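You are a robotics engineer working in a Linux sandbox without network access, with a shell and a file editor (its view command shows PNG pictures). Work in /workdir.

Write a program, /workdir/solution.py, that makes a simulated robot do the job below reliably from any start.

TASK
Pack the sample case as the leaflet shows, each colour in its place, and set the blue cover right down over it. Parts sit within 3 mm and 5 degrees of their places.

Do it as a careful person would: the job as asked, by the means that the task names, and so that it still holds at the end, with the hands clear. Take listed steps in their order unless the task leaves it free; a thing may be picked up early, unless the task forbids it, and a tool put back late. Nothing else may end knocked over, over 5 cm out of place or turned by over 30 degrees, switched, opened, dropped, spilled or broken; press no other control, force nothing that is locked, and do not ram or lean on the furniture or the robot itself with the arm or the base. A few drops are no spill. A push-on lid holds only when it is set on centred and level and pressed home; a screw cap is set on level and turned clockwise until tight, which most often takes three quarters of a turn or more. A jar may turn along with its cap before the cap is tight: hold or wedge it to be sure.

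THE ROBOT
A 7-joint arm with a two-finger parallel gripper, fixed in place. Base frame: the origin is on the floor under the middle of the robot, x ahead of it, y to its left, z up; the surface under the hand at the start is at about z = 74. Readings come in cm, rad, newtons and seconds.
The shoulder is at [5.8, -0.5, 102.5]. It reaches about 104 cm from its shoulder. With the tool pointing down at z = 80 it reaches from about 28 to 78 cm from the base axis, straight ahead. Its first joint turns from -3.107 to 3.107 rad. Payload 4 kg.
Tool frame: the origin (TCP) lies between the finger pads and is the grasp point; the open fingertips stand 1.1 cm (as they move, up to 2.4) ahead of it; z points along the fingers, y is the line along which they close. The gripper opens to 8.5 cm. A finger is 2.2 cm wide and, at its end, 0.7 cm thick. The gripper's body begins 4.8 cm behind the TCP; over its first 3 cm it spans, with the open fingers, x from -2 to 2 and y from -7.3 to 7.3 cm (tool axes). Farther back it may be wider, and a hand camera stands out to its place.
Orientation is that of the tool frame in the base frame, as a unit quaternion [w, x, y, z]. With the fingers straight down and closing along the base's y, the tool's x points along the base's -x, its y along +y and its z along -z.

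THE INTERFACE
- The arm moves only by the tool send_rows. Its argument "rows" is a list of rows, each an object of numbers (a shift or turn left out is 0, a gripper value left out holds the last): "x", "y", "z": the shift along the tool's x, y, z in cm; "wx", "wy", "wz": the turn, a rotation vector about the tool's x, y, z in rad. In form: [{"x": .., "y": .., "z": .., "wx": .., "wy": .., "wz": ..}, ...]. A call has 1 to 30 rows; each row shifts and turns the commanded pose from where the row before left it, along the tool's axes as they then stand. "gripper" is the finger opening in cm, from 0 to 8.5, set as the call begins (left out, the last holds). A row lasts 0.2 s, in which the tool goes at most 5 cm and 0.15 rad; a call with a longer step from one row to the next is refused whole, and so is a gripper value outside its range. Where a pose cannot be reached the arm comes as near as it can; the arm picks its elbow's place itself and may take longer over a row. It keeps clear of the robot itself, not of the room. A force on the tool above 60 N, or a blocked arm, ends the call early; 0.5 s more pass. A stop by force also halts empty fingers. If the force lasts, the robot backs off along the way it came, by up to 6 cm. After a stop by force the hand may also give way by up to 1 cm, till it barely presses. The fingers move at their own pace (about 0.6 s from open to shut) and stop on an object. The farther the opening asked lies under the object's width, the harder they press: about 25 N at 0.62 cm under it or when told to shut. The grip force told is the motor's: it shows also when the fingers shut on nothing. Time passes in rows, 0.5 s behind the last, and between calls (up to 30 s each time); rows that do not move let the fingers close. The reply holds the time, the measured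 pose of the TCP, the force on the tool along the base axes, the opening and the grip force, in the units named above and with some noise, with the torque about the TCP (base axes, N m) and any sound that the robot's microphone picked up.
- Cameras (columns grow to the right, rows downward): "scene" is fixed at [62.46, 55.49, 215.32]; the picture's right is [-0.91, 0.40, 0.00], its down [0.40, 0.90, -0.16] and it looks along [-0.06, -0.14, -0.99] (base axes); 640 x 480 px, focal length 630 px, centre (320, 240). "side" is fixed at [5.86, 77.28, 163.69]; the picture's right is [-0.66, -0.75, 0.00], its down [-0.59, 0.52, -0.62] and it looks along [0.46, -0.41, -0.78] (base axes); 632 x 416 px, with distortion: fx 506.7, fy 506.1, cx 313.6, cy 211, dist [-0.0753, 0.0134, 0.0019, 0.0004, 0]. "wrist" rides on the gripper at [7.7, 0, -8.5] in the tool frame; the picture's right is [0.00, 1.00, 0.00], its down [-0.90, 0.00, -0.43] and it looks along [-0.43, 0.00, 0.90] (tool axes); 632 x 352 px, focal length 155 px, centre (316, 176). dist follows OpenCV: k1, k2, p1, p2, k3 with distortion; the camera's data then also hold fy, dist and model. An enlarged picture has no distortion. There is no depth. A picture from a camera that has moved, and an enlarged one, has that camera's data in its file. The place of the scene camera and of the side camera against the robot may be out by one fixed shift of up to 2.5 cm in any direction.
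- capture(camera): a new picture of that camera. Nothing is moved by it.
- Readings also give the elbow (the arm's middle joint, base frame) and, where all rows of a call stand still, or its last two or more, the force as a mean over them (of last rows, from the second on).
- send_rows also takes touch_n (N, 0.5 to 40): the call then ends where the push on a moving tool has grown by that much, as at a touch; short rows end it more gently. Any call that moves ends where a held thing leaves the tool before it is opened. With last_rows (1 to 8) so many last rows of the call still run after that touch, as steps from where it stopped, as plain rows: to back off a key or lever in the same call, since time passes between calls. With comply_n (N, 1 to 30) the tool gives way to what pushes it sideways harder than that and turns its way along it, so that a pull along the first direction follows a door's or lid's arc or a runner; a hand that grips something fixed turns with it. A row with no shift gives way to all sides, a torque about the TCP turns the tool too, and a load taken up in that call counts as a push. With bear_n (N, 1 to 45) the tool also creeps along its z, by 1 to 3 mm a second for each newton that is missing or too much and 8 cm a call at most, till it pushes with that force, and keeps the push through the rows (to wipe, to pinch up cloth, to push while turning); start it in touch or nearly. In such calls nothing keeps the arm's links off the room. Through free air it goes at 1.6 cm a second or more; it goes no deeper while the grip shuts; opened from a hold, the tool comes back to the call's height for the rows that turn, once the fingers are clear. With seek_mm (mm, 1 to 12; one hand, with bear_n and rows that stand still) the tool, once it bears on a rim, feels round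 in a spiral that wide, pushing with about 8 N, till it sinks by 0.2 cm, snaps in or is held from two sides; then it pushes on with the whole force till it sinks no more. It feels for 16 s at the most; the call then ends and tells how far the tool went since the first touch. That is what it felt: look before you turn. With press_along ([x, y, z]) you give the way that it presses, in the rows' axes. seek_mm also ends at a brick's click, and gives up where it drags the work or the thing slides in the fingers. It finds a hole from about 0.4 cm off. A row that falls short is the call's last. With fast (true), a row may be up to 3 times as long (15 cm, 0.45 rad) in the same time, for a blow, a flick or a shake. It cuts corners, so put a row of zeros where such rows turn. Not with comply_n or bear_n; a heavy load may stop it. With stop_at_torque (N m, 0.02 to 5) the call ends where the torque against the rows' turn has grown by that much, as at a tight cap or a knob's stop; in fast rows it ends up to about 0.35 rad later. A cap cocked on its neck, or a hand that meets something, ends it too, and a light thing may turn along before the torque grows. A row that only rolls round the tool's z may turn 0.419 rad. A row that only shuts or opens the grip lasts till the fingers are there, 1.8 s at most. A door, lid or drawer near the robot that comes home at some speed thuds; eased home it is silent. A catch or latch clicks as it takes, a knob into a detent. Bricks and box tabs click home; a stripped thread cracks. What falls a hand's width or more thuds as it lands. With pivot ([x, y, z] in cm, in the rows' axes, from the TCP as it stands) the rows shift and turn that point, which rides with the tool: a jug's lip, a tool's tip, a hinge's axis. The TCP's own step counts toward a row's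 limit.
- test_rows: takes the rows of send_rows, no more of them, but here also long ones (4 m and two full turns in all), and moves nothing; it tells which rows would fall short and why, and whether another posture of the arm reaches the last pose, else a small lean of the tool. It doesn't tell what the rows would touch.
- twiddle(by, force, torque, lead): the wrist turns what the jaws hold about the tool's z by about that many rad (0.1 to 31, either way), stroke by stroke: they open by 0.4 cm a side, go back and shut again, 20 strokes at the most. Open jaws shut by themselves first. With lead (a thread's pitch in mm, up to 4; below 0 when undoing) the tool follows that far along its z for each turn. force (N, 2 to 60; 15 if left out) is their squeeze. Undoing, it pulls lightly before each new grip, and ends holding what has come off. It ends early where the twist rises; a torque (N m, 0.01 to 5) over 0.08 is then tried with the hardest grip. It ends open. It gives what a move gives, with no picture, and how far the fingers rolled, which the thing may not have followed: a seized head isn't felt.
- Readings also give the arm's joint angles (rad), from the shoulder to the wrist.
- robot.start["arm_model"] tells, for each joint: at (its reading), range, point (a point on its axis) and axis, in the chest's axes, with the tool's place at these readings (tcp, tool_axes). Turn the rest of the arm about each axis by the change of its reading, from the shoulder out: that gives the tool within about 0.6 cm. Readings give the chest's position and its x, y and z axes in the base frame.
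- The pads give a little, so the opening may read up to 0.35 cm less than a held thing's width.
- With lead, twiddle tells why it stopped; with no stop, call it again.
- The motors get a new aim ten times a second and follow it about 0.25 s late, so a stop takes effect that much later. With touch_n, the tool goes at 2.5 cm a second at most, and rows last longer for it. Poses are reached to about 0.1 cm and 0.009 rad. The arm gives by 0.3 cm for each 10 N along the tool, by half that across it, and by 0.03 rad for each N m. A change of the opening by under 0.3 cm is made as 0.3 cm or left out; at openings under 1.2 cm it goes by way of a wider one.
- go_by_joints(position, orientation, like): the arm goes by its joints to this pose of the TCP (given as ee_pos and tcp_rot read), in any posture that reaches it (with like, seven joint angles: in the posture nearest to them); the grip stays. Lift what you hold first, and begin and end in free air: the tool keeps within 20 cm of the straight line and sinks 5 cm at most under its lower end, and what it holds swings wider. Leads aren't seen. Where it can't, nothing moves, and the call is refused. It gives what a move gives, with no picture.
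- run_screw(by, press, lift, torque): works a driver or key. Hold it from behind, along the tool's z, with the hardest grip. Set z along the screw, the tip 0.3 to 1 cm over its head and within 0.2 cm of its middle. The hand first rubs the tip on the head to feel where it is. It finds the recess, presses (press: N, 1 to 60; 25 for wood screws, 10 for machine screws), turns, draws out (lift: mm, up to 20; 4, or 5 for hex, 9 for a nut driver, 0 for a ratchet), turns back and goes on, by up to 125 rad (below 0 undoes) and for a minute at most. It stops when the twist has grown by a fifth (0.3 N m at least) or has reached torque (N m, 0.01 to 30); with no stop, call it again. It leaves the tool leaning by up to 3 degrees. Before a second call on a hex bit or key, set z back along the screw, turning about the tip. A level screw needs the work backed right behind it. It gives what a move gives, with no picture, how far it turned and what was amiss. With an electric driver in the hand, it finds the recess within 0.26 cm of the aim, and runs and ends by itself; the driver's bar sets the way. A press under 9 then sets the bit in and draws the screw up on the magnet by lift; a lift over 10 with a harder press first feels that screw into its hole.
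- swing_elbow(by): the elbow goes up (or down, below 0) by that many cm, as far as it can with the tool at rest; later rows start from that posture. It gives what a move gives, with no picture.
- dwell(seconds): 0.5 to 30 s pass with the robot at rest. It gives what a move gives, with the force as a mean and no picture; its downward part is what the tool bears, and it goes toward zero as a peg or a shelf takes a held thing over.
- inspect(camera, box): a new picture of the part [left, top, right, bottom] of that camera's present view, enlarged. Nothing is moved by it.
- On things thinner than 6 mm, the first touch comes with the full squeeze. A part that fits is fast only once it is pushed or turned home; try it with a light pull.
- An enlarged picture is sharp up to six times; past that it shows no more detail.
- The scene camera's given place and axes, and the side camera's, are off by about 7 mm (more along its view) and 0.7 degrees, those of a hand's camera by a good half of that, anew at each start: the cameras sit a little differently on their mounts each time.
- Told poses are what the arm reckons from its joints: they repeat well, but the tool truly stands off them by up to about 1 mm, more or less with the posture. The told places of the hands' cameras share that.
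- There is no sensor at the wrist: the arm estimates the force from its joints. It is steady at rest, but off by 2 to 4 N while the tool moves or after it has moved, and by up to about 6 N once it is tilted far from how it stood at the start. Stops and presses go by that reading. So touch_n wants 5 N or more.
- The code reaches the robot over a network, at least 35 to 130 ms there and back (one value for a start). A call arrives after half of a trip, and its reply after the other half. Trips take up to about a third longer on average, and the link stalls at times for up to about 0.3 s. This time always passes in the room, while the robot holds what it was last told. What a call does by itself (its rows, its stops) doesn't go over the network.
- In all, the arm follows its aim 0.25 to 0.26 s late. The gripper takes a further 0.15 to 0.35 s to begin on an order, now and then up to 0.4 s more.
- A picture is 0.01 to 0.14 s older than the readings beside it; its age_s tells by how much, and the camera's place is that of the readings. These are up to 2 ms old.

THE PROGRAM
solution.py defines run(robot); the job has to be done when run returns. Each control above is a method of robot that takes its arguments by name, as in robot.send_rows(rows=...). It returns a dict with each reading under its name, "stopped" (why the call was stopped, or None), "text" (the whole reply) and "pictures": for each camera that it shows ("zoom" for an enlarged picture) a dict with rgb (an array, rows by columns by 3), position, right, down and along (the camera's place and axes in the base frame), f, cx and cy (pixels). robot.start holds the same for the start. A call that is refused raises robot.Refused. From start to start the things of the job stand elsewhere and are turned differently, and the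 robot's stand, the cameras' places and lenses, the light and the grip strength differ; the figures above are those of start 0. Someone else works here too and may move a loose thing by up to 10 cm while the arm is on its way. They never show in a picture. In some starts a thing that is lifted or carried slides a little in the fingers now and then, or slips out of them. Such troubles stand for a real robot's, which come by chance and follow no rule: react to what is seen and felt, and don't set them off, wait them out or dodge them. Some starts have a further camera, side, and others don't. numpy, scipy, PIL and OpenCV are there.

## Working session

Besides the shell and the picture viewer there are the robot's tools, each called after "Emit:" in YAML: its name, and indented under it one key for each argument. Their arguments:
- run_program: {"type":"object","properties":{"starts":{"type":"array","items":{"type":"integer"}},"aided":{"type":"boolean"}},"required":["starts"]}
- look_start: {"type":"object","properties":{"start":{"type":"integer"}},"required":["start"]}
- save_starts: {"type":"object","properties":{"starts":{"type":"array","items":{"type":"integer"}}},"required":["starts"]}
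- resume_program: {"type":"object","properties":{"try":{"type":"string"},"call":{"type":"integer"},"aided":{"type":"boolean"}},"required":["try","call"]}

Start 0 reads:
time: 0.0
ee_pos: [43.66, 14.29, 107.9]
tcp_rot: [0.0, -0.001, 1.0, 0.0]
wrist_force: [0.0, 0.0, 0.0]
ft_torque: [0.0, 0.0, 0.0]
width: 8.52
gripper_force: 0.1
joint angles: [-0.391, 0.41, -1.121, 1.475, 0.368, 1.485, 2.416]
elbow: [20.71, -6.99, 141.3]
chest position: [-0.01, -0.01, 102.48]
chest axes: [[1.0, 0.0, 0.0], [0.0, 1.0, 0.0], [0.0, 0.0, 1.0]]
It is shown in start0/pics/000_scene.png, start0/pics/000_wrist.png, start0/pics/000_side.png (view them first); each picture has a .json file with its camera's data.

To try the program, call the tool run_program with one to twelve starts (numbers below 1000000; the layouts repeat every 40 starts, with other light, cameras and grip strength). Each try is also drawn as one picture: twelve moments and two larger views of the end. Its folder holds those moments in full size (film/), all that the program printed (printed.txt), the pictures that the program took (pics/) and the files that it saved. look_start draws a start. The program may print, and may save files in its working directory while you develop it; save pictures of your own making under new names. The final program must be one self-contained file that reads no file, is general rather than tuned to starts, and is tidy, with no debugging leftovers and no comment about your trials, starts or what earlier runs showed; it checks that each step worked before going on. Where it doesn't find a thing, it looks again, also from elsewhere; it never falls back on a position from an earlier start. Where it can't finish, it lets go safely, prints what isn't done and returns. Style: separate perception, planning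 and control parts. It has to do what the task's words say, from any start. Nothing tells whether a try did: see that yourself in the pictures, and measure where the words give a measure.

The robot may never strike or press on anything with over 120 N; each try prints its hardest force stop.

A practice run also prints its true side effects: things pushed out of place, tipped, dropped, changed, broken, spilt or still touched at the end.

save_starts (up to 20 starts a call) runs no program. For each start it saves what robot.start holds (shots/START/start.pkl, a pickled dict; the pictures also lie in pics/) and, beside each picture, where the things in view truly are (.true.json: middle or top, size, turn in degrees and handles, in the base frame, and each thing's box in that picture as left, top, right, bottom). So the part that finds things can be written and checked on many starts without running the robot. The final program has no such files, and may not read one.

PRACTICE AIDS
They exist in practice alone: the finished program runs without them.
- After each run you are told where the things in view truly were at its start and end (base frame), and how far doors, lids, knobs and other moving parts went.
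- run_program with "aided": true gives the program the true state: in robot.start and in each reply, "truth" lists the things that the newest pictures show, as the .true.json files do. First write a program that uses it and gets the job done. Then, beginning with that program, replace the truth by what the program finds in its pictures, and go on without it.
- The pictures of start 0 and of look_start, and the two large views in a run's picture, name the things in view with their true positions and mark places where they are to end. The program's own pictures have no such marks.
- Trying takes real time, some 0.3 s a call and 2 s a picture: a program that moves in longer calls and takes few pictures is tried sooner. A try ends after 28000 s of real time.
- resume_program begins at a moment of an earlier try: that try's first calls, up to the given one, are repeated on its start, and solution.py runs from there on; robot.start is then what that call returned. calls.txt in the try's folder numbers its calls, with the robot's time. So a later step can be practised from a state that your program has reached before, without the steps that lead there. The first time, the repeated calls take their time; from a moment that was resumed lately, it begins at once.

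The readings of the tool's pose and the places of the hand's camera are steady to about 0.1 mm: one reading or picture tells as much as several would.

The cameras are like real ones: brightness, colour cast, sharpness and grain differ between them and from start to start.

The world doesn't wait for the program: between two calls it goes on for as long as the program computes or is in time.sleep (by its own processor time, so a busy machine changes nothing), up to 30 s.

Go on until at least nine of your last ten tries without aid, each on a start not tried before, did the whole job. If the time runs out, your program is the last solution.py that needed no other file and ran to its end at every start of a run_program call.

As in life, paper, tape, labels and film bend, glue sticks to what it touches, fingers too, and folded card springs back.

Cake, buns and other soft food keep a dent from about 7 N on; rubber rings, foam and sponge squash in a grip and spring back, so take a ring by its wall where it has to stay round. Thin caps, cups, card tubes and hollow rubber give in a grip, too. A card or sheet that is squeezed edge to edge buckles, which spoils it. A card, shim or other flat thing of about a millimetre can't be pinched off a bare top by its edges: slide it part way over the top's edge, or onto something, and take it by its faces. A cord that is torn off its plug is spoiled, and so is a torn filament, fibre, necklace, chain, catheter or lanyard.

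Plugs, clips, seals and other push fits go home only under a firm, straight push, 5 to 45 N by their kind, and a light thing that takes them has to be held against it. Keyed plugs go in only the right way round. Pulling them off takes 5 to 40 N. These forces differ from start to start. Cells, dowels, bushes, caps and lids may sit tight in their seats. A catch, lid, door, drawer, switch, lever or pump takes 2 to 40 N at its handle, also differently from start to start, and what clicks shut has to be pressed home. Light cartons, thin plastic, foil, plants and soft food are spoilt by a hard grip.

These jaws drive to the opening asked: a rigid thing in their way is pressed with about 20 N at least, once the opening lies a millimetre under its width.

```bash
cd /workdir && ls -laR . | head -50 && cat start0/pics/*.json; nproc; python3 -c "import cv2, scipy, numpy; print(cv2.__version__, scipy.__version__, numpy.__version__)"; python3 --version
```

```text
.:
total 16
drwxr-xr-x  4 agent agent 4096 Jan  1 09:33 .
drwxr-xr-x 22 root  root  4096 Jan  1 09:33 ..
drwxr-xr-x  2 agent agent 4096 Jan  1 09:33 pics
drwxr-xr-x  3 agent agent 4096 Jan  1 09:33 start0

./pics:
total 8
drwxr-xr-x 2 agent agent 4096 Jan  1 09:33 .
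drwxr-xr-x 4 agent agent 4096 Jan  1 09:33 ..

./start0:
total 12
drwxr-xr-x 3 agent agent 4096 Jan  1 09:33 .
drwxr-xr-x 4 agent agent 4096 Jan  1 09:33 ..
drwxr-xr-x 2 agent agent 4096 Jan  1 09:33 pics

./start0/pics:
total 1236
drwxr-xr-x 2 agent agent   4096 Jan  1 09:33 .
drwxr-xr-x 3 agent agent   4096 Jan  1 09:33 ..
-rw-r--r-- 1 agent agent    196 Jan  1  1970 000_scene.json
-rw-r--r-- 1 agent agent 454445 Jan  1  1970 000_scene.png
-rw-r--r-- 1 agent agent    273 Jan  1  1970 000_side.json
-rw-r--r-- 1 agent agent 454345 Jan  1  1970 000_side.png
-rw-r--r-- 1 agent agent    193 Jan  1  1970 000_wrist.json
-rw-r--r-- 1 agent agent 332115 Jan  1  1970 000_wrist.png
{"position": [62.46, 55.49, 215.32], "right": [-0.9148, 0.4039, 0.0], "down": [0.3989, 0.9035, -0.1566], "along": [-0.0633, -0.1433, -0.9877], "f": 629.7, "cx": 320.0, "cy": 240.0, "age_s": 0.095}{"position": [5.86, 77.28, 163.69], "right": [-0.6646, -0.7472, 0.0], "down": [-0.5854, 0.5207, -0.6214], "along": [0.4644, -0.413, -0.7835], "f": 506.7, "cx": 313.6, "cy": 211.0, "fy": 506.1, "dist": [-0.0753, 0.0134, 0.0019, 0.0004, 0], "model": "radial", "age_s": 0.079}{"position": [35.9, 14.24, 116.39], "right": [-0.0004, 1.0, -0.001], "down": [0.9021, 0.0009, 0.4316], "along": [0.4316, -0.0007, -0.9021], "f": 155.4, "cx": 316.0, "cy": 176.0, "age_s": 0.075}2
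4.12.0 1.16.1 2.3.5
Python 3.13.15
```

View /workdir/start0/pics/000_scene.png

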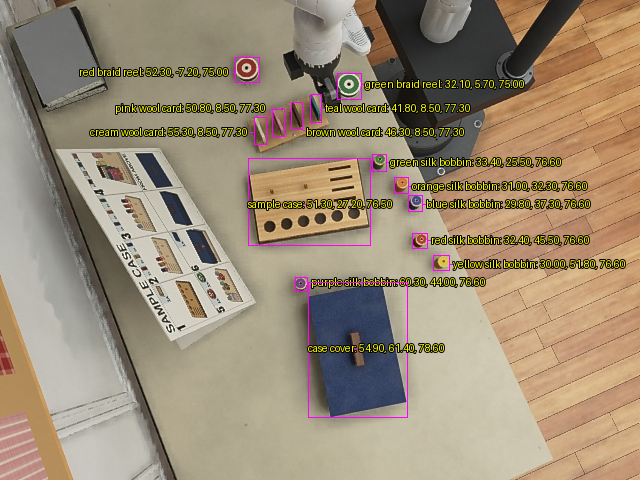

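View /workdir/start0/pics/000_wrist.png

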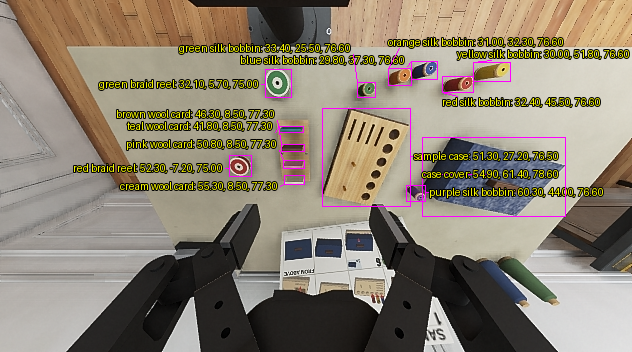

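View /workdir/start0/pics/000_side.png

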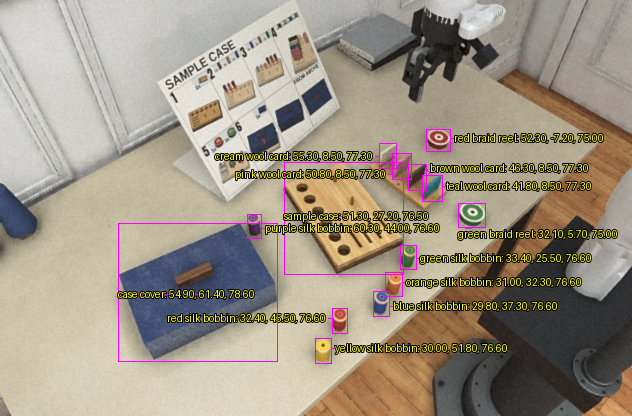

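Emit:
save_starts:
  starts: [0,1,2,3,4,5,6,7,8,9,10,11,12,13,14,15,16,17,18,19]

```text
shots/0: start.pkl, pics/000_scene.true.json, pics/000_wrist.true.json, pics/000_side.true.json
shots/1: start.pkl, pics/000_scene.true.json, pics/000_wrist.true.json, pics/000_side.true.json
shots/2: start.pkl, pics/000_scene.true.json, pics/000_wrist.true.json, pics/000_side.true.json
shots/3: start.pkl, pics/000_scene.true.json, pics/000_wrist.true.json, pics/000_side.true.json
shots/4: start.pkl, pics/000_scene.true.json, pics/000_wrist.true.json, pics/000_side.true.json
shots/5: start.pkl, pics/000_scene.true.json, pics/000_wrist.true.json, pics/000_side.true.json
shots/6: start.pkl, pics/000_scene.true.json, pics/000_wrist.true.json, pics/000_side.true.json
shots/7: start.pkl, pics/000_scene.true.json, pics/000_wrist.true.json, pics/000_side.true.json
shots/8: start.pkl, pics/000_scene.true.json, pics/000_wrist.true.json, pics/000_side.true.json
shots/9: start.pkl, pics/000_scene.true.json, pics/000_wrist.true.json, pics/000_side.true.json
shots/10: start.pkl, pics/000_scene.true.json, pics/000_wrist.true.json, pics/000_side.true.json
shots/11: start.pkl, pics/000_scene.true.json, pics/000_wrist.true.json, pics/000_side.true.json
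shots/12: start.pkl, pics/000_scene.true.json, pics/000_wrist.true.json, pics/000_side.true.json
shots/13: start.pkl, pics/000_scene.true.json, pics/000_wrist.true.json, pics/000_side.true.json
shots/14: start.pkl, pics/000_scene.true.json, pics/000_wrist.true.json, pics/000_side.true.json
shots/15: start.pkl, pics/000_scene.true.json, pics/000_wrist.true.json, pics/000_side.true.json
shots/16: start.pkl, pics/000_scene.true.json, pics/000_wrist.true.json, pics/000_side.true.json
shots/17: start.pkl, pics/000_scene.true.json, pics/000_wrist.true.json, pics/000_side.true.json
shots/18: start.pkl, pics/000_scene.true.json, pics/000_wrist.true.json, pics/000_side.true.json
shots/19: start.pkl, pics/000_scene.true.json, pics/000_wrist.true.json, pics/000_side.true.json
```

Emit:
look_start:
  start: 1

```text
time: 0.0
ee_pos: [22.16, 40.26, 102.11]
tcp_rot: [0.0, 0.0, 1.0, 0.0]
wrist_force: [0.0, 0.0, 0.0]
ft_torque: [0.0, 0.0, 0.0]
width: 8.53
gripper_force: 0.0
joint angles: [1.152, 0.325, -0.047, 1.546, 0.016, 1.271, 1.941]
elbow: [11.89, 11.99, 142.4]
chest position: [0.0, -0.0, 102.47]
chest axes: [[1.0, 0.0, 0.0], [0.0, 1.0, 0.0], [0.0, 0.0, 1.0]]
pictures: runs/002_start1/pics/000_scene.png, runs/002_start1/pics/000_wrist.png, runs/002_start1/pics/000_side.png
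```

```bash
cd /workdir && ls shots/0 shots/0/pics && cat shots/0/pics/000_scene.true.json && python3 -c "
import pickle
d=pickle.load(open('shots/0/start.pkl','rb'))
for k,v in d.items():
    if k=='pictures':
        for c,p in v.items():
            print(c,{a:(b.shape if hasattr(b,'shape') and b.ndim>1 else b) for a,b in p.items()})
    else: print(k,repr(v))
"
```

```text
shots/0:
pics
start.pkl

shots/0/pics:
000_scene.json
000_scene.png
000_scene.true.json
000_side.json
000_side.png
000_side.true.json
000_wrist.json
000_wrist.png
000_wrist.true.json
{"time_s": 0.0, "things": [{"name": "sample case", "centre": [51.3, 27.2, 76.5], "size": [25.3, 16.1, 5.0], "yaw": -14.0, "tilt": 0, "foot_top_z": [74.0, 79.0], "box": [248, 158, 370, 245]}, {"name": "blue silk bobbin", "centre": [29.8, 37.3, 76.6], "size": [2.6, 2.6, 5.2], "yaw": 95.0, "tilt": 0, "foot_top_z": [74.0, 79.2], "box": [408, 195, 422, 211]}, {"name": "yellow silk bobbin", "centre": [30.0, 51.8, 76.6], "size": [2.6, 2.6, 5.2], "yaw": 44.0, "tilt": 0, "foot_top_z": [74.0, 79.2], "box": [433, 255, 449, 270]}, {"name": "red silk bobbin", "centre": [32.4, 45.5, 76.6], "size": [2.6, 2.6, 5.2], "yaw": 70.0, "tilt": 0, "foot_top_z": [74.0, 79.2], "box": [412, 233, 427, 248]}, {"name": "green silk bobbin", "centre": [33.4, 25.5, 76.6], "size": [2.6, 2.6, 5.2], "yaw": -158.0, "tilt": 0, "foot_top_z": [74.0, 79.2], "box": [372, 154, 386, 171]}, {"name": "orange silk bobbin", "centre": [31.0, 32.3, 76.6], "size": [2.6, 2.6, 5.2], "yaw": -165.0, "tilt": 0, "foot_top_z": [74.0, 79.2], "box": [394, 177, 408, 193]}, {"name": "purple silk bobbin", "centre": [60.3, 44.0, 76.6], "size": [2.6, 2.6, 5.2], "yaw": 76.0, "tilt": 0, "foot_top_z": [74.0, 79.2], "box": [295, 277, 307, 291]}, {"name": "pink wool card", "centre": [50.8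, 8.5, 77.3], "size": [5.0, 0.7, 5.6], "yaw": -90.0, "tilt": 0, "foot_top_z": [74.5, 80.1], "box": [272, 109, 284, 136]}, {"name": "teal wool card", "centre": [41.8, 8.5, 77.3], "size": [5.0, 0.7, 5.6], "yaw": -90.0, "tilt": 0, "foot_top_z": [74.5, 80.1], "box": [310, 94, 321, 122]}, {"name": "cream wool card", "centre": [55.3, 8.5, 77.3], "size": [5.0, 0.7, 5.6], "yaw": -90.0, "tilt": 0, "foot_top_z": [74.5, 80.1], "box": [254, 117, 266, 144]}, {"name": "brown wool card", "centre": [46.3, 8.5, 77.3], "size": [5.0, 0.7, 5.6], "yaw": -90.0, "tilt": 0, "foot_top_z": [74.5, 80.1], "box": [291, 102, 302, 129]}, {"name": "green braid reel", "centre": [32.1, 5.7, 75.0], "size": [5.4, 5.4, 2.0], "yaw": -143.0, "tilt": 0, "foot_top_z": [74.0, 76.0], "box": [337, 73, 361, 99]}, {"name": "red braid reel", "centre": [52.3, -7.2, 75.0], "size": [5.4, 5.4, 2.0], "yaw": -79.0, "tilt": 0, "foot_top_z": [74.0, 76.0], "box": [235, 57, 259, 82]}, {"name": "case cover", "centre": [54.9, 61.4, 78.6], "size": [25.3, 16.1, 9.2], "yaw": -102.0, "tilt": 0, "foot_top_z": [74.0, 83.1], "box": [308, 282, 407, 417]}]}stopped None
text 'time: 0.0\nee_pos: [43.66, 14.29, 107.9]\ntcp_rot: [0.0, -0.001, 1.0, 0.0]\nwrist_force: [0.0, 0.0, 0.0]\nft_torque: [0.0, 0.0, 0.0]\nwidth: 8.52\ngripper_force: 0.1\njoint angles: [-0.391, 0.41, -1.121, 1.475, 0.368, 1.485, 2.416]\nelbow: [20.71, -6.99, 141.3]\nchest position: [-0.01, -0.01, 102.48]\nchest axes: [[1.0, 0.0, 0.0], [0.0, 1.0, 0.0], [0.0, 0.0, 1.0]]'
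time 0.0
ee_pos [43.66, 14.29, 107.9]
tcp_rot [0.0, -0.001, 1.0, 0.0]
wrist_force [0.0, 0.0, 0.0]
ft_torque [0.0, 0.0, 0.0]
width 8.52
gripper_force 0.1
joint angles [-0.391, 0.41, -1.121, 1.475, 0.368, 1.485, 2.416]
elbow [20.71, -6.99, 141.3]
chest position [-0.01, -0.01, 102.48]
chest axes [[1.0, 0.0, 0.0], [0.0, 1.0, 0.0], [0.0, 0.0, 1.0]]
scene {'position': array([ 62.46,  55.49, 215.32]), 'right': array([-0.9148,  0.4039,  0.    ]), 'down': array([ 0.3989,  0.9035, -0.1566]), 'along': array([-0.0633, -0.1433, -0.9877]), 'f': 629.7, 'cx': 320.0, 'cy': 240.0, 'age_s': 0.095, 'rgb': (480, 640, 3)}
wrist {'position': array([ 35.9 ,  14.24, 116.39]), 'right': array([-4.e-04,  1.e+00, -1.e-03]), 'down': array([9.021e-01, 9.000e-04, 4.316e-01]), 'along': array([ 4.316e-01, -7.000e-04, -9.021e-01]), 'f': 155.4, 'cx': 316.0, 'cy': 176.0, 'age_s': 0.075, 'rgb': (352, 632, 3)}
side {'position': array([  5.86,  77.28, 163.69]), 'right': array([-0.6646, -0.7472,  0.    ]), 'down': array([-0.5854,  0.5207, -0.6214]), 'along': array([ 0.4644, -0.413 , -0.7835]), 'f': 506.7, 'cx': 313.6, 'cy': 211.0, 'fy': 506.1, 'dist': array([-0.0753,  0.0134,  0.0019,  0.0004,  0.    ]), 'model': 'radial', 'age_s': 0.079, 'rgb': (416, 632, 3)}
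arm_model {'at': [-0.39078, 0.40998, -1.12068, 1.47515, 0.36844, 1.4858, 2.41466], 'range': [[-3.05433, 3.05433], [-2.19911, 2.19911], [-3.05433, 3.05433], [0.03491, 2.53073], [-3.05433, 3.05433], [-2.04204, 2.04204], [-3.05433, 3.05433]], 'point': [[6.0, 0.0, -12.84], [5.79, -0.5, 0.0], [13.31, -4.28, 19.29], [20.68, -7.02, 38.82], [35.8, 7.25, 37.27], [43.67, 14.29, 36.37], [43.66, 14.3, 19.63]], 'axis': [[0.0, 0.0, 1.0], [0.3809, 0.9246, 0.0], [-0.3686, 0.1519, -0.9171], [-0.5977, 0.7169, 0.3589], [-0.7439, -0.6628, 0.0851], [-0.6653, 0.7466, 0.0001], [0.0002, 0.0, 1.0]], 'slides': [False, False, False, False, False, False, False], 'tcp': [43.65, 14.3, 5.42], 'tool_axes': [[-1.0, -0.0009, 0.0002], [-0.0009, 1.0, 0.0], [-0.0002, 0.0, -1.0]]}
```

View /workdir/runs/002_start1/pics/000_scene.png

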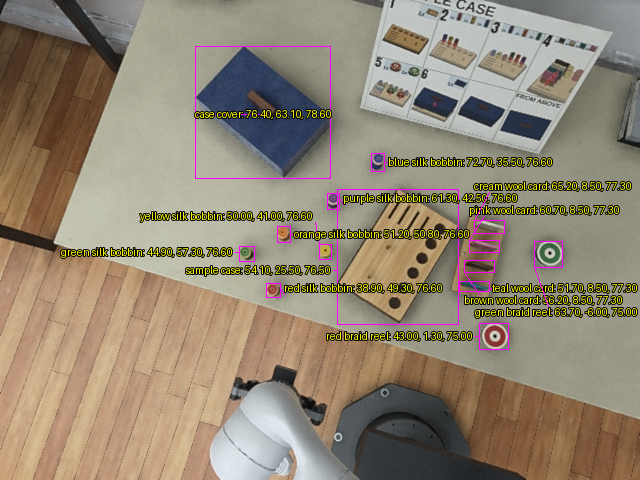

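Emit:
save_starts:
  starts: [20,21,22,23,24,25,26,27,28,29,30,31,32,33,34,35,36,37,38,39]

```text
shots/20: start.pkl, pics/000_scene.true.json, pics/000_wrist.true.json, pics/000_side.true.json
shots/21: start.pkl, pics/000_scene.true.json, pics/000_wrist.true.json, pics/000_side.true.json
shots/22: start.pkl, pics/000_scene.true.json, pics/000_wrist.true.json, pics/000_side.true.json
shots/23: start.pkl, pics/000_scene.true.json, pics/000_wrist.true.json, pics/000_side.true.json
shots/24: start.pkl, pics/000_scene.true.json, pics/000_wrist.true.json, pics/000_side.true.json
shots/25: start.pkl, pics/000_scene.true.json, pics/000_wrist.true.json, pics/000_side.true.json
shots/26: start.pkl, pics/000_scene.true.json, pics/000_wrist.true.json, pics/000_side.true.json
shots/27: start.pkl, pics/000_scene.true.json, pics/000_wrist.true.json, pics/000_side.true.json
shots/28: start.pkl, pics/000_scene.true.json, pics/000_wrist.true.json, pics/000_side.true.json
shots/29: start.pkl, pics/000_scene.true.json, pics/000_wrist.true.json, pics/000_side.true.json
shots/30: start.pkl, pics/000_scene.true.json, pics/000_wrist.true.json, pics/000_side.true.json
shots/31: start.pkl, pics/000_scene.true.json, pics/000_wrist.true.json, pics/000_side.true.json
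shots/32: start.pkl, pics/000_scene.true.json, pics/000_wrist.true.json, pics/000_side.true.json
shots/33: start.pkl, pics/000_scene.true.json, pics/000_wrist.true.json, pics/000_side.true.json
shots/34: start.pkl, pics/000_scene.true.json, pics/000_wrist.true.json, pics/000_side.true.json
shots/35: start.pkl, pics/000_scene.true.json, pics/000_wrist.true.json, pics/000_side.true.json
shots/36: start.pkl, pics/000_scene.true.json, pics/000_wrist.true.json, pics/000_side.true.json
shots/37: start.pkl, pics/000_scene.true.json, pics/000_wrist.true.json, pics/000_side.true.json
shots/38: start.pkl, pics/000_scene.true.json, pics/000_wrist.true.json, pics/000_side.true.json
shots/39: start.pkl, pics/000_scene.true.json, pics/000_wrist.true.json, pics/000_side.true.json
```

```bash
cd /workdir && mkdir -p dev/out && cat > dev/mont.py <<'E'
import pickle, numpy as np, cv2, sys
def load(i): return pickle.load(open(f'/workdir/shots/{i}/start.pkl','rb'))
cam=sys.argv[1]; ids=list(map(int,sys.argv[3:]))
ims=[]
for i in ids:
    d=load(i)
    if cam not in d['pictures']: continue
    im=d['pictures'][cam]['rgb'][:,:,::-1].copy()
    cv2.putText(im,str(i),(5,25),0,0.9,(0,0,255),2)
    ims.append(im)
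h=max(i.shape[0] for i in ims); w=max(i.shape[1] for i in ims)
ims=[cv2.copyMakeBorder(i,0,h-i.shape[0],0,w-i.shape[1],0) for i in ims]
while len(ims)%3: ims.append(ims[0]*0)
cv2.imwrite(sys.argv[2],np.vstack([np.hstack(ims[k:k+3]) for k in range(0,len(ims),3)]))
E
python3 dev/mont.py scene dev/out/m1.png 0 1 2 3 4 5 6 7 8; python3 dev/mont.py scene dev/out/m2.png 9 10 11 12 13 14 15 16 17
```

```text
(no output)
```

View /workdir/dev/out/m1.png

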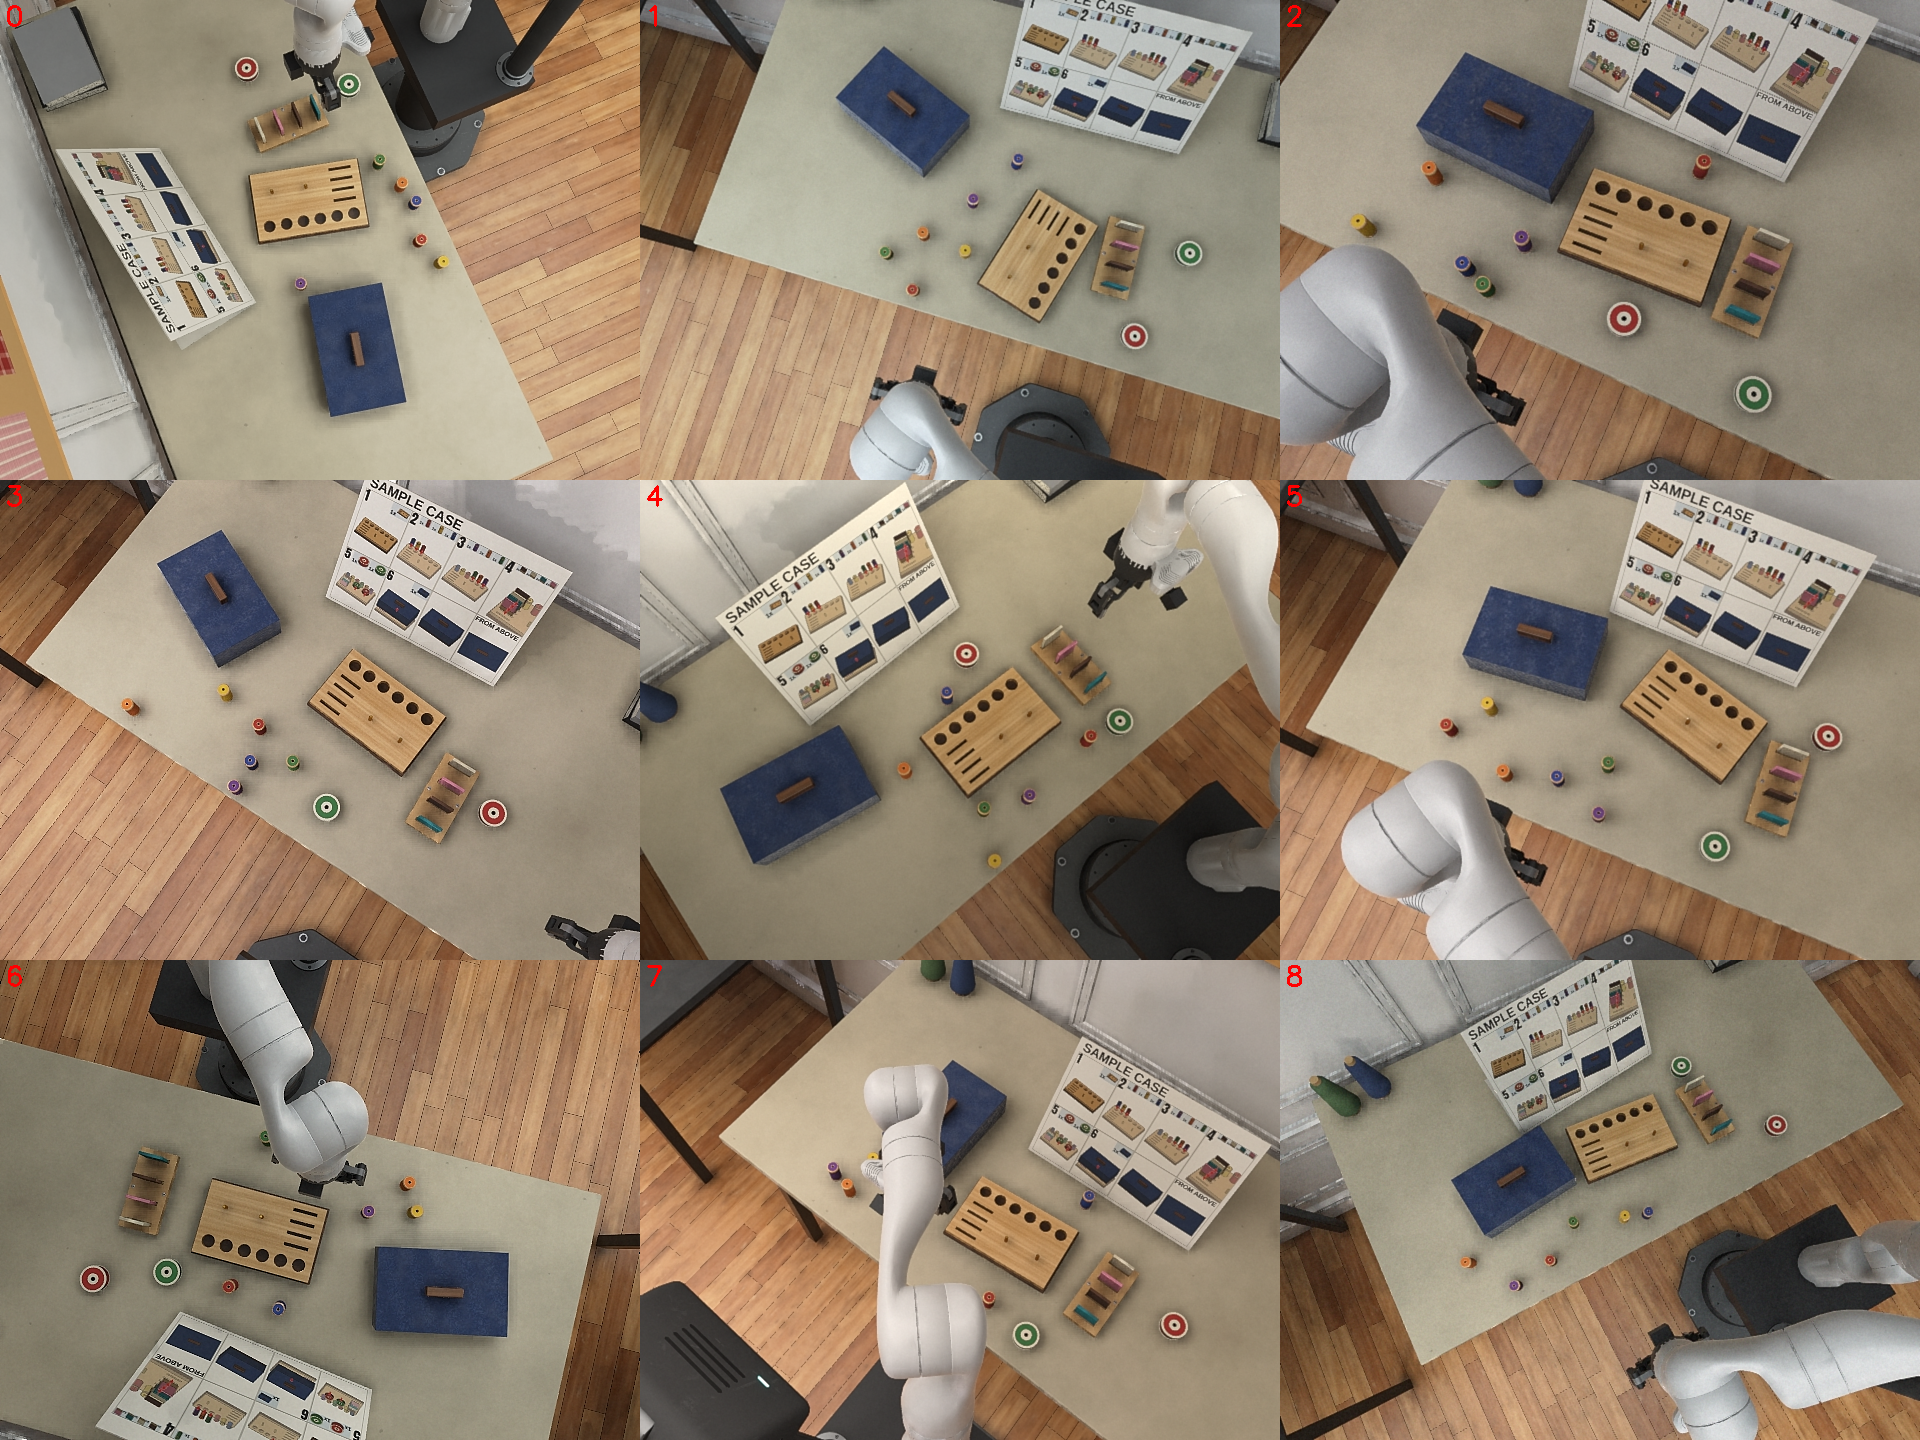

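```bash
cd /workdir && cat > dev/stat.py <<'E'
import json, pickle, numpy as np
for i in range(40):
    T={}
    for c in ['scene','wrist','side']:
        try:
            for t in json.load(open(f'shots/{i}/pics/000_{c}.true.json'))['things']: T[t['name']]=t
        except FileNotFoundError: pass
    d=pickle.load(open(f'shots/{i}/start.pkl','rb'))
    s=f"{i:2d} n={len(T)} ee={d['ee_pos']} cams={list(d['pictures'])} wf={d['pictures']['wrist']['f']} sf={d['pictures']['scene']['f']} sp={d['pictures']['scene']['position']} "
    for n in ['sample case','case cover','teal wool card']:
        if n in T: s+=f"| {T[n]['centre']} {T[n]['yaw']} "
    print(s)
    if i==0: names=set(T); sz={n:T[n]['size'] for n in T}
    for n in T:
        if n not in names: print('  new',n,T[n])
        elif T[n]['size']!=sz[n]: print('  size',n,T[n]['size'])
E
python3 dev/stat.py
```

```text
 0 n=14 ee=[43.66, 14.29, 107.9] cams=['scene', 'wrist', 'side'] wf=155.4 sf=629.7 sp=[ 62.46  55.49 215.32] | [51.3, 27.2, 76.5] -14.0 | [54.9, 61.4, 78.6] -102.0 | [41.8, 8.5, 77.3] -90.0 
 1 n=14 ee=[22.16, 40.26, 102.11] cams=['scene', 'wrist', 'side'] wf=155.4 sf=526.4 sp=[ 36.99  37.63 191.48] | [54.1, 25.5, 76.5] 164.0 | [76.4, 63.1, 78.6] -114.0 | [51.7, 8.5, 77.3] -90.0 
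 2 n=14 ee=[20.29, 41.28, 108.15] cams=['scene', 'wrist', 'side'] wf=155.4 sf=599.8 sp=[ 22.99  28.26 172.71] | [53.4, 32.5, 76.5] -87.0 | [60.7, 61.6, 78.6] 87.0 | [46.8, 13.5, 77.3] -90.0 
 3 n=14 ee=[49.28, -22.75, 99.95] cams=['scene', 'wrist', 'side'] wf=155.4 sf=581.7 sp=[ 37.95  17.88 195.33] | [71.9, 24.4, 76.5] -96.0 | [74.5, 66.5, 78.6] -116.0 | [56.7, 3.5, 77.3] -90.0 
 4 n=14 ee=[52.98, -10.75, 99.53] cams=['scene', 'wrist', 'side'] wf=155.4 sf=535.0 sp=[ 30.26  40.42 182.09] | [53.0, 16.3, 76.5] -90.0 | [65.5, 53.8, 78.6] -99.0 | [46.8, -6.5, 77.3] -90.0 
 5 n=14 ee=[26.87, 37.27, 108.26] cams=['scene', 'wrist', 'side'] wf=155.4 sf=552.7 sp=[ 26.76  24.19 180.61] | [66.5, 18.4, 76.5] -108.0 | [68.1, 53.0, 78.6] -85.0 | [51.8, -1.5, 77.3] -90.0 
 6 n=14 ee=[43.53, 32.52, 98.3] cams=['scene', 'wrist', 'side'] wf=155.4 sf=519.6 sp=[ 57.09  35.69 183.84] | [55.6, 23.0, 76.5] -90.0 | [57.8, 60.7, 78.6] -78.0 | [46.7, -1.5, 77.3] -90.0 
 7 n=14 ee=[37.5, 27.88, 107.78] cams=['scene', 'wrist', 'side'] wf=155.4 sf=659.4 sp=[  6.19  -6.04 210.85] | [52.8, 16.5, 76.5] -84.0 | [64.5, 44.2, 78.6] 180.0 | [46.8, -6.5, 77.3] -90.0 
 8 n=14 ee=[10.94, 44.67, 100.83] cams=['scene', 'wrist', 'side'] wf=155.4 sf=415.2 sp=[ 24.36  49.66 178.7 ] | [57.0, 26.7, 76.5] -95.0 | [58.4, 55.9, 78.6] -84.0 | [46.7, 3.5, 77.3] -90.0 
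 9 n=14 ee=[42.3, -17.88, 108.98] cams=['scene', 'wrist', 'side'] wf=155.4 sf=659.4 sp=[ 19.64  46.77 213.78] | [60.2, 17.6, 76.5] -55.0 | [61.4, 51.6, 78.6] 101.0 | [51.8, -1.5, 77.3] -90.0 
10 n=14 ee=[29.09, 37.66, 100.87] cams=['scene', 'wrist', 'side'] wf=155.4 sf=493.3 sp=[ 28.69  51.33 188.38] | [47.5, 30.2, 76.5] 147.0 | [58.4, 72.2, 78.6] -65.0 | [46.7, 8.5, 77.3] -90.0 
11 n=14 ee=[47.32, -26.75, 100.1] cams=['scene', 'wrist', 'side'] wf=155.4 sf=517.9 sp=[ 42.77  35.67 185.71] | [61.3, 14.9, 76.5] -95.0 | [73.4, 56.2, 78.6] -94.0 | [56.7, -6.5, 77.3] -90.0 
12 n=14 ee=[28.85, 35.77, 101.72] cams=['scene', 'wrist', 'side'] wf=155.4 sf=659.4 sp=[ -3.65  32.03 215.48] | [53.2, 18.9, 76.5] -143.0 | [57.8, 54.4, 78.6] 72.0 | [41.7, -1.5, 77.3] -90.0 
13 n=14 ee=[43.45, -5.56, 107.91] cams=['scene', 'wrist', 'side'] wf=155.4 sf=589.2 sp=[ 13.77  42.64 183.53] | [53.0, 35.0, 76.5] -90.0 | [67.2, 66.5, 78.6] -117.0 | [46.7, 13.5, 77.3] -90.0 
14 n=14 ee=[33.21, 35.09, 106.3] cams=['scene', 'wrist', 'side'] wf=155.4 sf=425.0 sp=[ 27.63  54.73 186.24] | [45.2, 23.3, 76.5] 84.0 | [66.5, 59.6, 78.6] 9.0 | [46.8, 3.5, 77.3] -90.0 
15 n=14 ee=[45.72, 4.73, 106.78] cams=['scene', 'wrist', 'side'] wf=155.4 sf=471.1 sp=[ 18.82  40.11 179.12] | [49.6, 14.8, 76.5] -171.0 | [58.1, 49.3, 78.6] -84.0 | [41.8, -1.5, 77.3] -90.0 
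16 n=14 ee=[45.82, 29.3, 101.98] cams=['scene', 'wrist', 'side'] wf=155.4 sf=457.8 sp=[ 61.59  46.72 184.43] | [53.1, 27.2, 76.5] 4.0 | [62.9, 61.6, 78.6] -19.0 | [46.8, 3.5, 77.3] -90.0 
17 n=14 ee=[43.87, 32.07, 104.56] cams=['scene', 'wrist', 'side'] wf=155.4 sf=659.4 sp=[ -5.58  10.55 212.75] | [57.2, 10.6, 76.5] 178.0 | [67.4, 44.6, 78.6] -87.0 | [46.8, -6.5, 77.3] -90.0 
18 n=14 ee=[41.2, -12.84, 108.56] cams=['scene', 'wrist', 'side'] wf=155.4 sf=659.4 sp=[ 13.35  37.41 221.3 ] | [50.7, 14.7, 76.5] -88.0 | [72.5, 50.6, 78.6] -172.0 | [46.7, -6.5, 77.3] -90.0 
19 n=15 ee=[54.03, 6.28, 99.84] cams=['scene', 'wrist', 'side'] wf=155.4 sf=516.9 sp=[ 33.29  48.47 179.5 ] | [48.4, 16.1, 76.5] -97.0 | [57.8, 56.2, 78.6] -11.0 | [41.8, -1.5, 77.3] -90.0 
  new leaflet {'name': 'leaflet', 'centre': [85.6, 17.2, 87.3], 'size': [42.0, 19.3, 26.5], 'yaw': -100.0, 'tilt': 0, 'foot_top_z': [74.0, 100.5], 'box': [173, 55, 331, 205]}
20 n=14 ee=[44.43, 8.8, 109.28] cams=['scene', 'wrist', 'side'] wf=155.4 sf=659.4 sp=[ 19.08  72.09 212.01] | [51.2, 36.7, 76.5] 85.0 | [62.0, 71.9, 78.6] 93.0 | [46.8, 13.5, 77.3] -90.0 
21 n=14 ee=[35.68, 27.93, 100.3] cams=['scene', 'wrist', 'side'] wf=155.4 sf=514.9 sp=[ 33.06  28.61 181.79] | [64.6, 20.3, 76.5] -87.0 | [67.8, 51.2, 78.6] -94.0 | [51.8, -1.5, 77.3] -90.0 
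22 n=14 ee=[38.35, 28.2, 109.3] cams=['scene', 'wrist', 'side'] wf=155.4 sf=659.4 sp=[ 28.7   23.81 186.71] | [46.7, 21.4, 76.5] -125.0 | [66.7, 54.2, 78.6] -63.0 | [46.7, -1.5, 77.3] -90.0 
23 n=15 ee=[47.37, 26.59, 104.71] cams=['scene', 'wrist', 'side'] wf=155.4 sf=476.3 sp=[ 70.05  21.8  182.56] | [53.3, 31.1, 76.5] 92.0 | [47.7, 62.7, 78.6] -56.0 | [46.7, 3.5, 77.3] -90.0 
  new leaflet {'name': 'leaflet', 'centre': [82.0, 20.3, 87.3], 'size': [42.0, 19.3, 26.5], 'yaw': -91.0, 'tilt': 0, 'foot_top_z': [74.0, 100.5], 'box': [336, 56, 564, 283]}
24 n=14 ee=[45.97, -2.3, 109.22] cams=['scene', 'wrist', 'side'] wf=155.4 sf=580.5 sp=[ 24.92  25.43 185.08] | [53.6, 25.2, 76.5] 105.0 | [56.5, 58.1, 78.6] -85.0 | [41.8, 3.5, 77.3] -90.0 
25 n=14 ee=[40.31, 22.1, 108.13] cams=['scene', 'wrist', 'side'] wf=155.4 sf=460.9 sp=[ 55.26  19.74 192.54] | [66.9, 22.2, 76.5] -101.0 | [76.9, 60.4, 78.6] -54.0 | [56.7, -1.5, 77.3] -90.0 
26 n=14 ee=[22.5, 40.07, 104.93] cams=['scene', 'wrist', 'side'] wf=155.4 sf=522.6 sp=[ 41.11  51.97 183.74] | [65.3, 32.7, 76.5] -97.0 | [78.6, 63.5, 78.6] -123.0 | [56.7, 8.5, 77.3] -90.0 
27 n=14 ee=[39.55, 18.09, 105.45] cams=['scene', 'wrist', 'side'] wf=155.4 sf=501.7 sp=[ 40.72  13.32 186.71] | [65.2, 30.7, 76.5] 80.0 | [72.5, 66.2, 78.6] 169.0 | [51.7, 8.5, 77.3] -90.0 
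28 n=14 ee=[44.53, 11.36, 102.83] cams=['scene', 'wrist', 'side'] wf=155.4 sf=476.5 sp=[ 40.97  44.78 184.35] | [74.6, 16.9, 76.5] -98.0 | [77.0, 56.6, 78.6] -20.0 | [56.8, -1.5, 77.3] -90.0 
29 n=14 ee=[45.57, 6.88, 107.82] cams=['scene', 'wrist', 'side'] wf=155.4 sf=444.9 sp=[ 35.37  42.08 179.77] | [52.9, 24.4, 76.5] 168.0 | [64.5, 55.5, 78.6] -104.0 | [46.7, 8.5, 77.3] -90.0 
30 n=14 ee=[43.61, -14.48, 108.78] cams=['scene', 'wrist', 'side'] wf=155.4 sf=570.8 sp=[ 31.6   30.98 183.8 ] | [67.5, 22.4, 76.5] -50.0 | [73.6, 56.2, 78.6] -72.0 | [56.8, 3.5, 77.3] -90.0 
31 n=14 ee=[50.1, 24.15, 102.23] cams=['scene', 'wrist', 'side'] wf=155.4 sf=659.4 sp=[ 51.43  38.37 220.78] | [48.4, 32.9, 76.5] 48.0 | [33.8, 58.5, 78.6] 65.0 | [55.3, 17.8, 77.3] -45.0 
32 n=14 ee=[39.73, 28.26, 105.15] cams=['scene', 'wrist', 'side'] wf=155.4 sf=425.8 sp=[ 63.85  11.69 184.87] | [70.3, 14.3, 76.5] -82.0 | [61.3, 48.8, 78.6] -106.0 | [56.7, -6.5, 77.3] -90.0 
33 n=15 ee=[51.33, 17.42, 98.6] cams=['scene', 'wrist', 'side'] wf=155.4 sf=568.2 sp=[ 27.91  29.52 180.93] | [53.5, 17.9, 76.5] 177.0 | [50.9, 59.7, 78.6] 179.0 | [41.7, 3.5, 77.3] -90.0 
  new leaflet {'name': 'leaflet', 'centre': [85.5, 22.6, 87.3], 'size': [42.0, 19.3, 26.5], 'yaw': -79.0, 'tilt': 0, 'foot_top_z': [74.0, 100.5], 'box': [153, 8, 342, 208]}
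34 n=14 ee=[51.16, 16.38, 109.06] cams=['scene', 'wrist', 'side'] wf=155.4 sf=659.4 sp=[ 22.63  67.19 211.51] | [56.6, 32.1, 76.5] -105.0 | [61.4, 68.6, 78.6] 102.0 | [51.8, 8.5, 77.3] -90.0 
35 n=14 ee=[48.47, 24.56, 104.9] cams=['scene', 'wrist', 'side'] wf=155.4 sf=623.1 sp=[ 37.71  20.87 182.09] | [64.6, 22.1, 76.5] 154.0 | [70.2, 53.1, 78.6] -91.0 | [51.7, -1.5, 77.3] -90.0 
36 n=14 ee=[51.21, 6.7, 100.97] cams=['scene', 'wrist', 'side'] wf=155.4 sf=409.1 sp=[ 32.85  47.82 176.03] | [47.0, 11.9, 76.5] -90.0 | [65.0, 42.5, 78.6] -91.0 | [51.8, -6.5, 77.3] -90.0 
37 n=14 ee=[48.49, -1.85, 102.35] cams=['scene', 'wrist', 'side'] wf=155.4 sf=531.4 sp=[ 43.25  25.24 188.42] | [68.6, 31.2, 76.5] -177.0 | [74.2, 65.1, 78.6] 61.0 | [61.7, 8.5, 77.3] -90.0 
38 n=14 ee=[42.57, 17.34, 108.29] cams=['scene', 'wrist', 'side'] wf=155.4 sf=375.0 sp=[ 61.43  12.42 195.78] | [59.4, 26.0, 76.5] 98.0 | [72.9, 58.8, 78.6] 131.0 | [51.7, -1.5, 77.3] -90.0 
39 n=14 ee=[20.92, 40.95, 104.76] cams=['scene', 'wrist', 'side'] wf=155.4 sf=443.4 sp=[ 37.97  44.79 183.86] | [69.3, 30.7, 76.5] 33.0 | [71.8, 63.3, 78.6] 98.0 | [56.7, 3.5, 77.3] -90.0 
```

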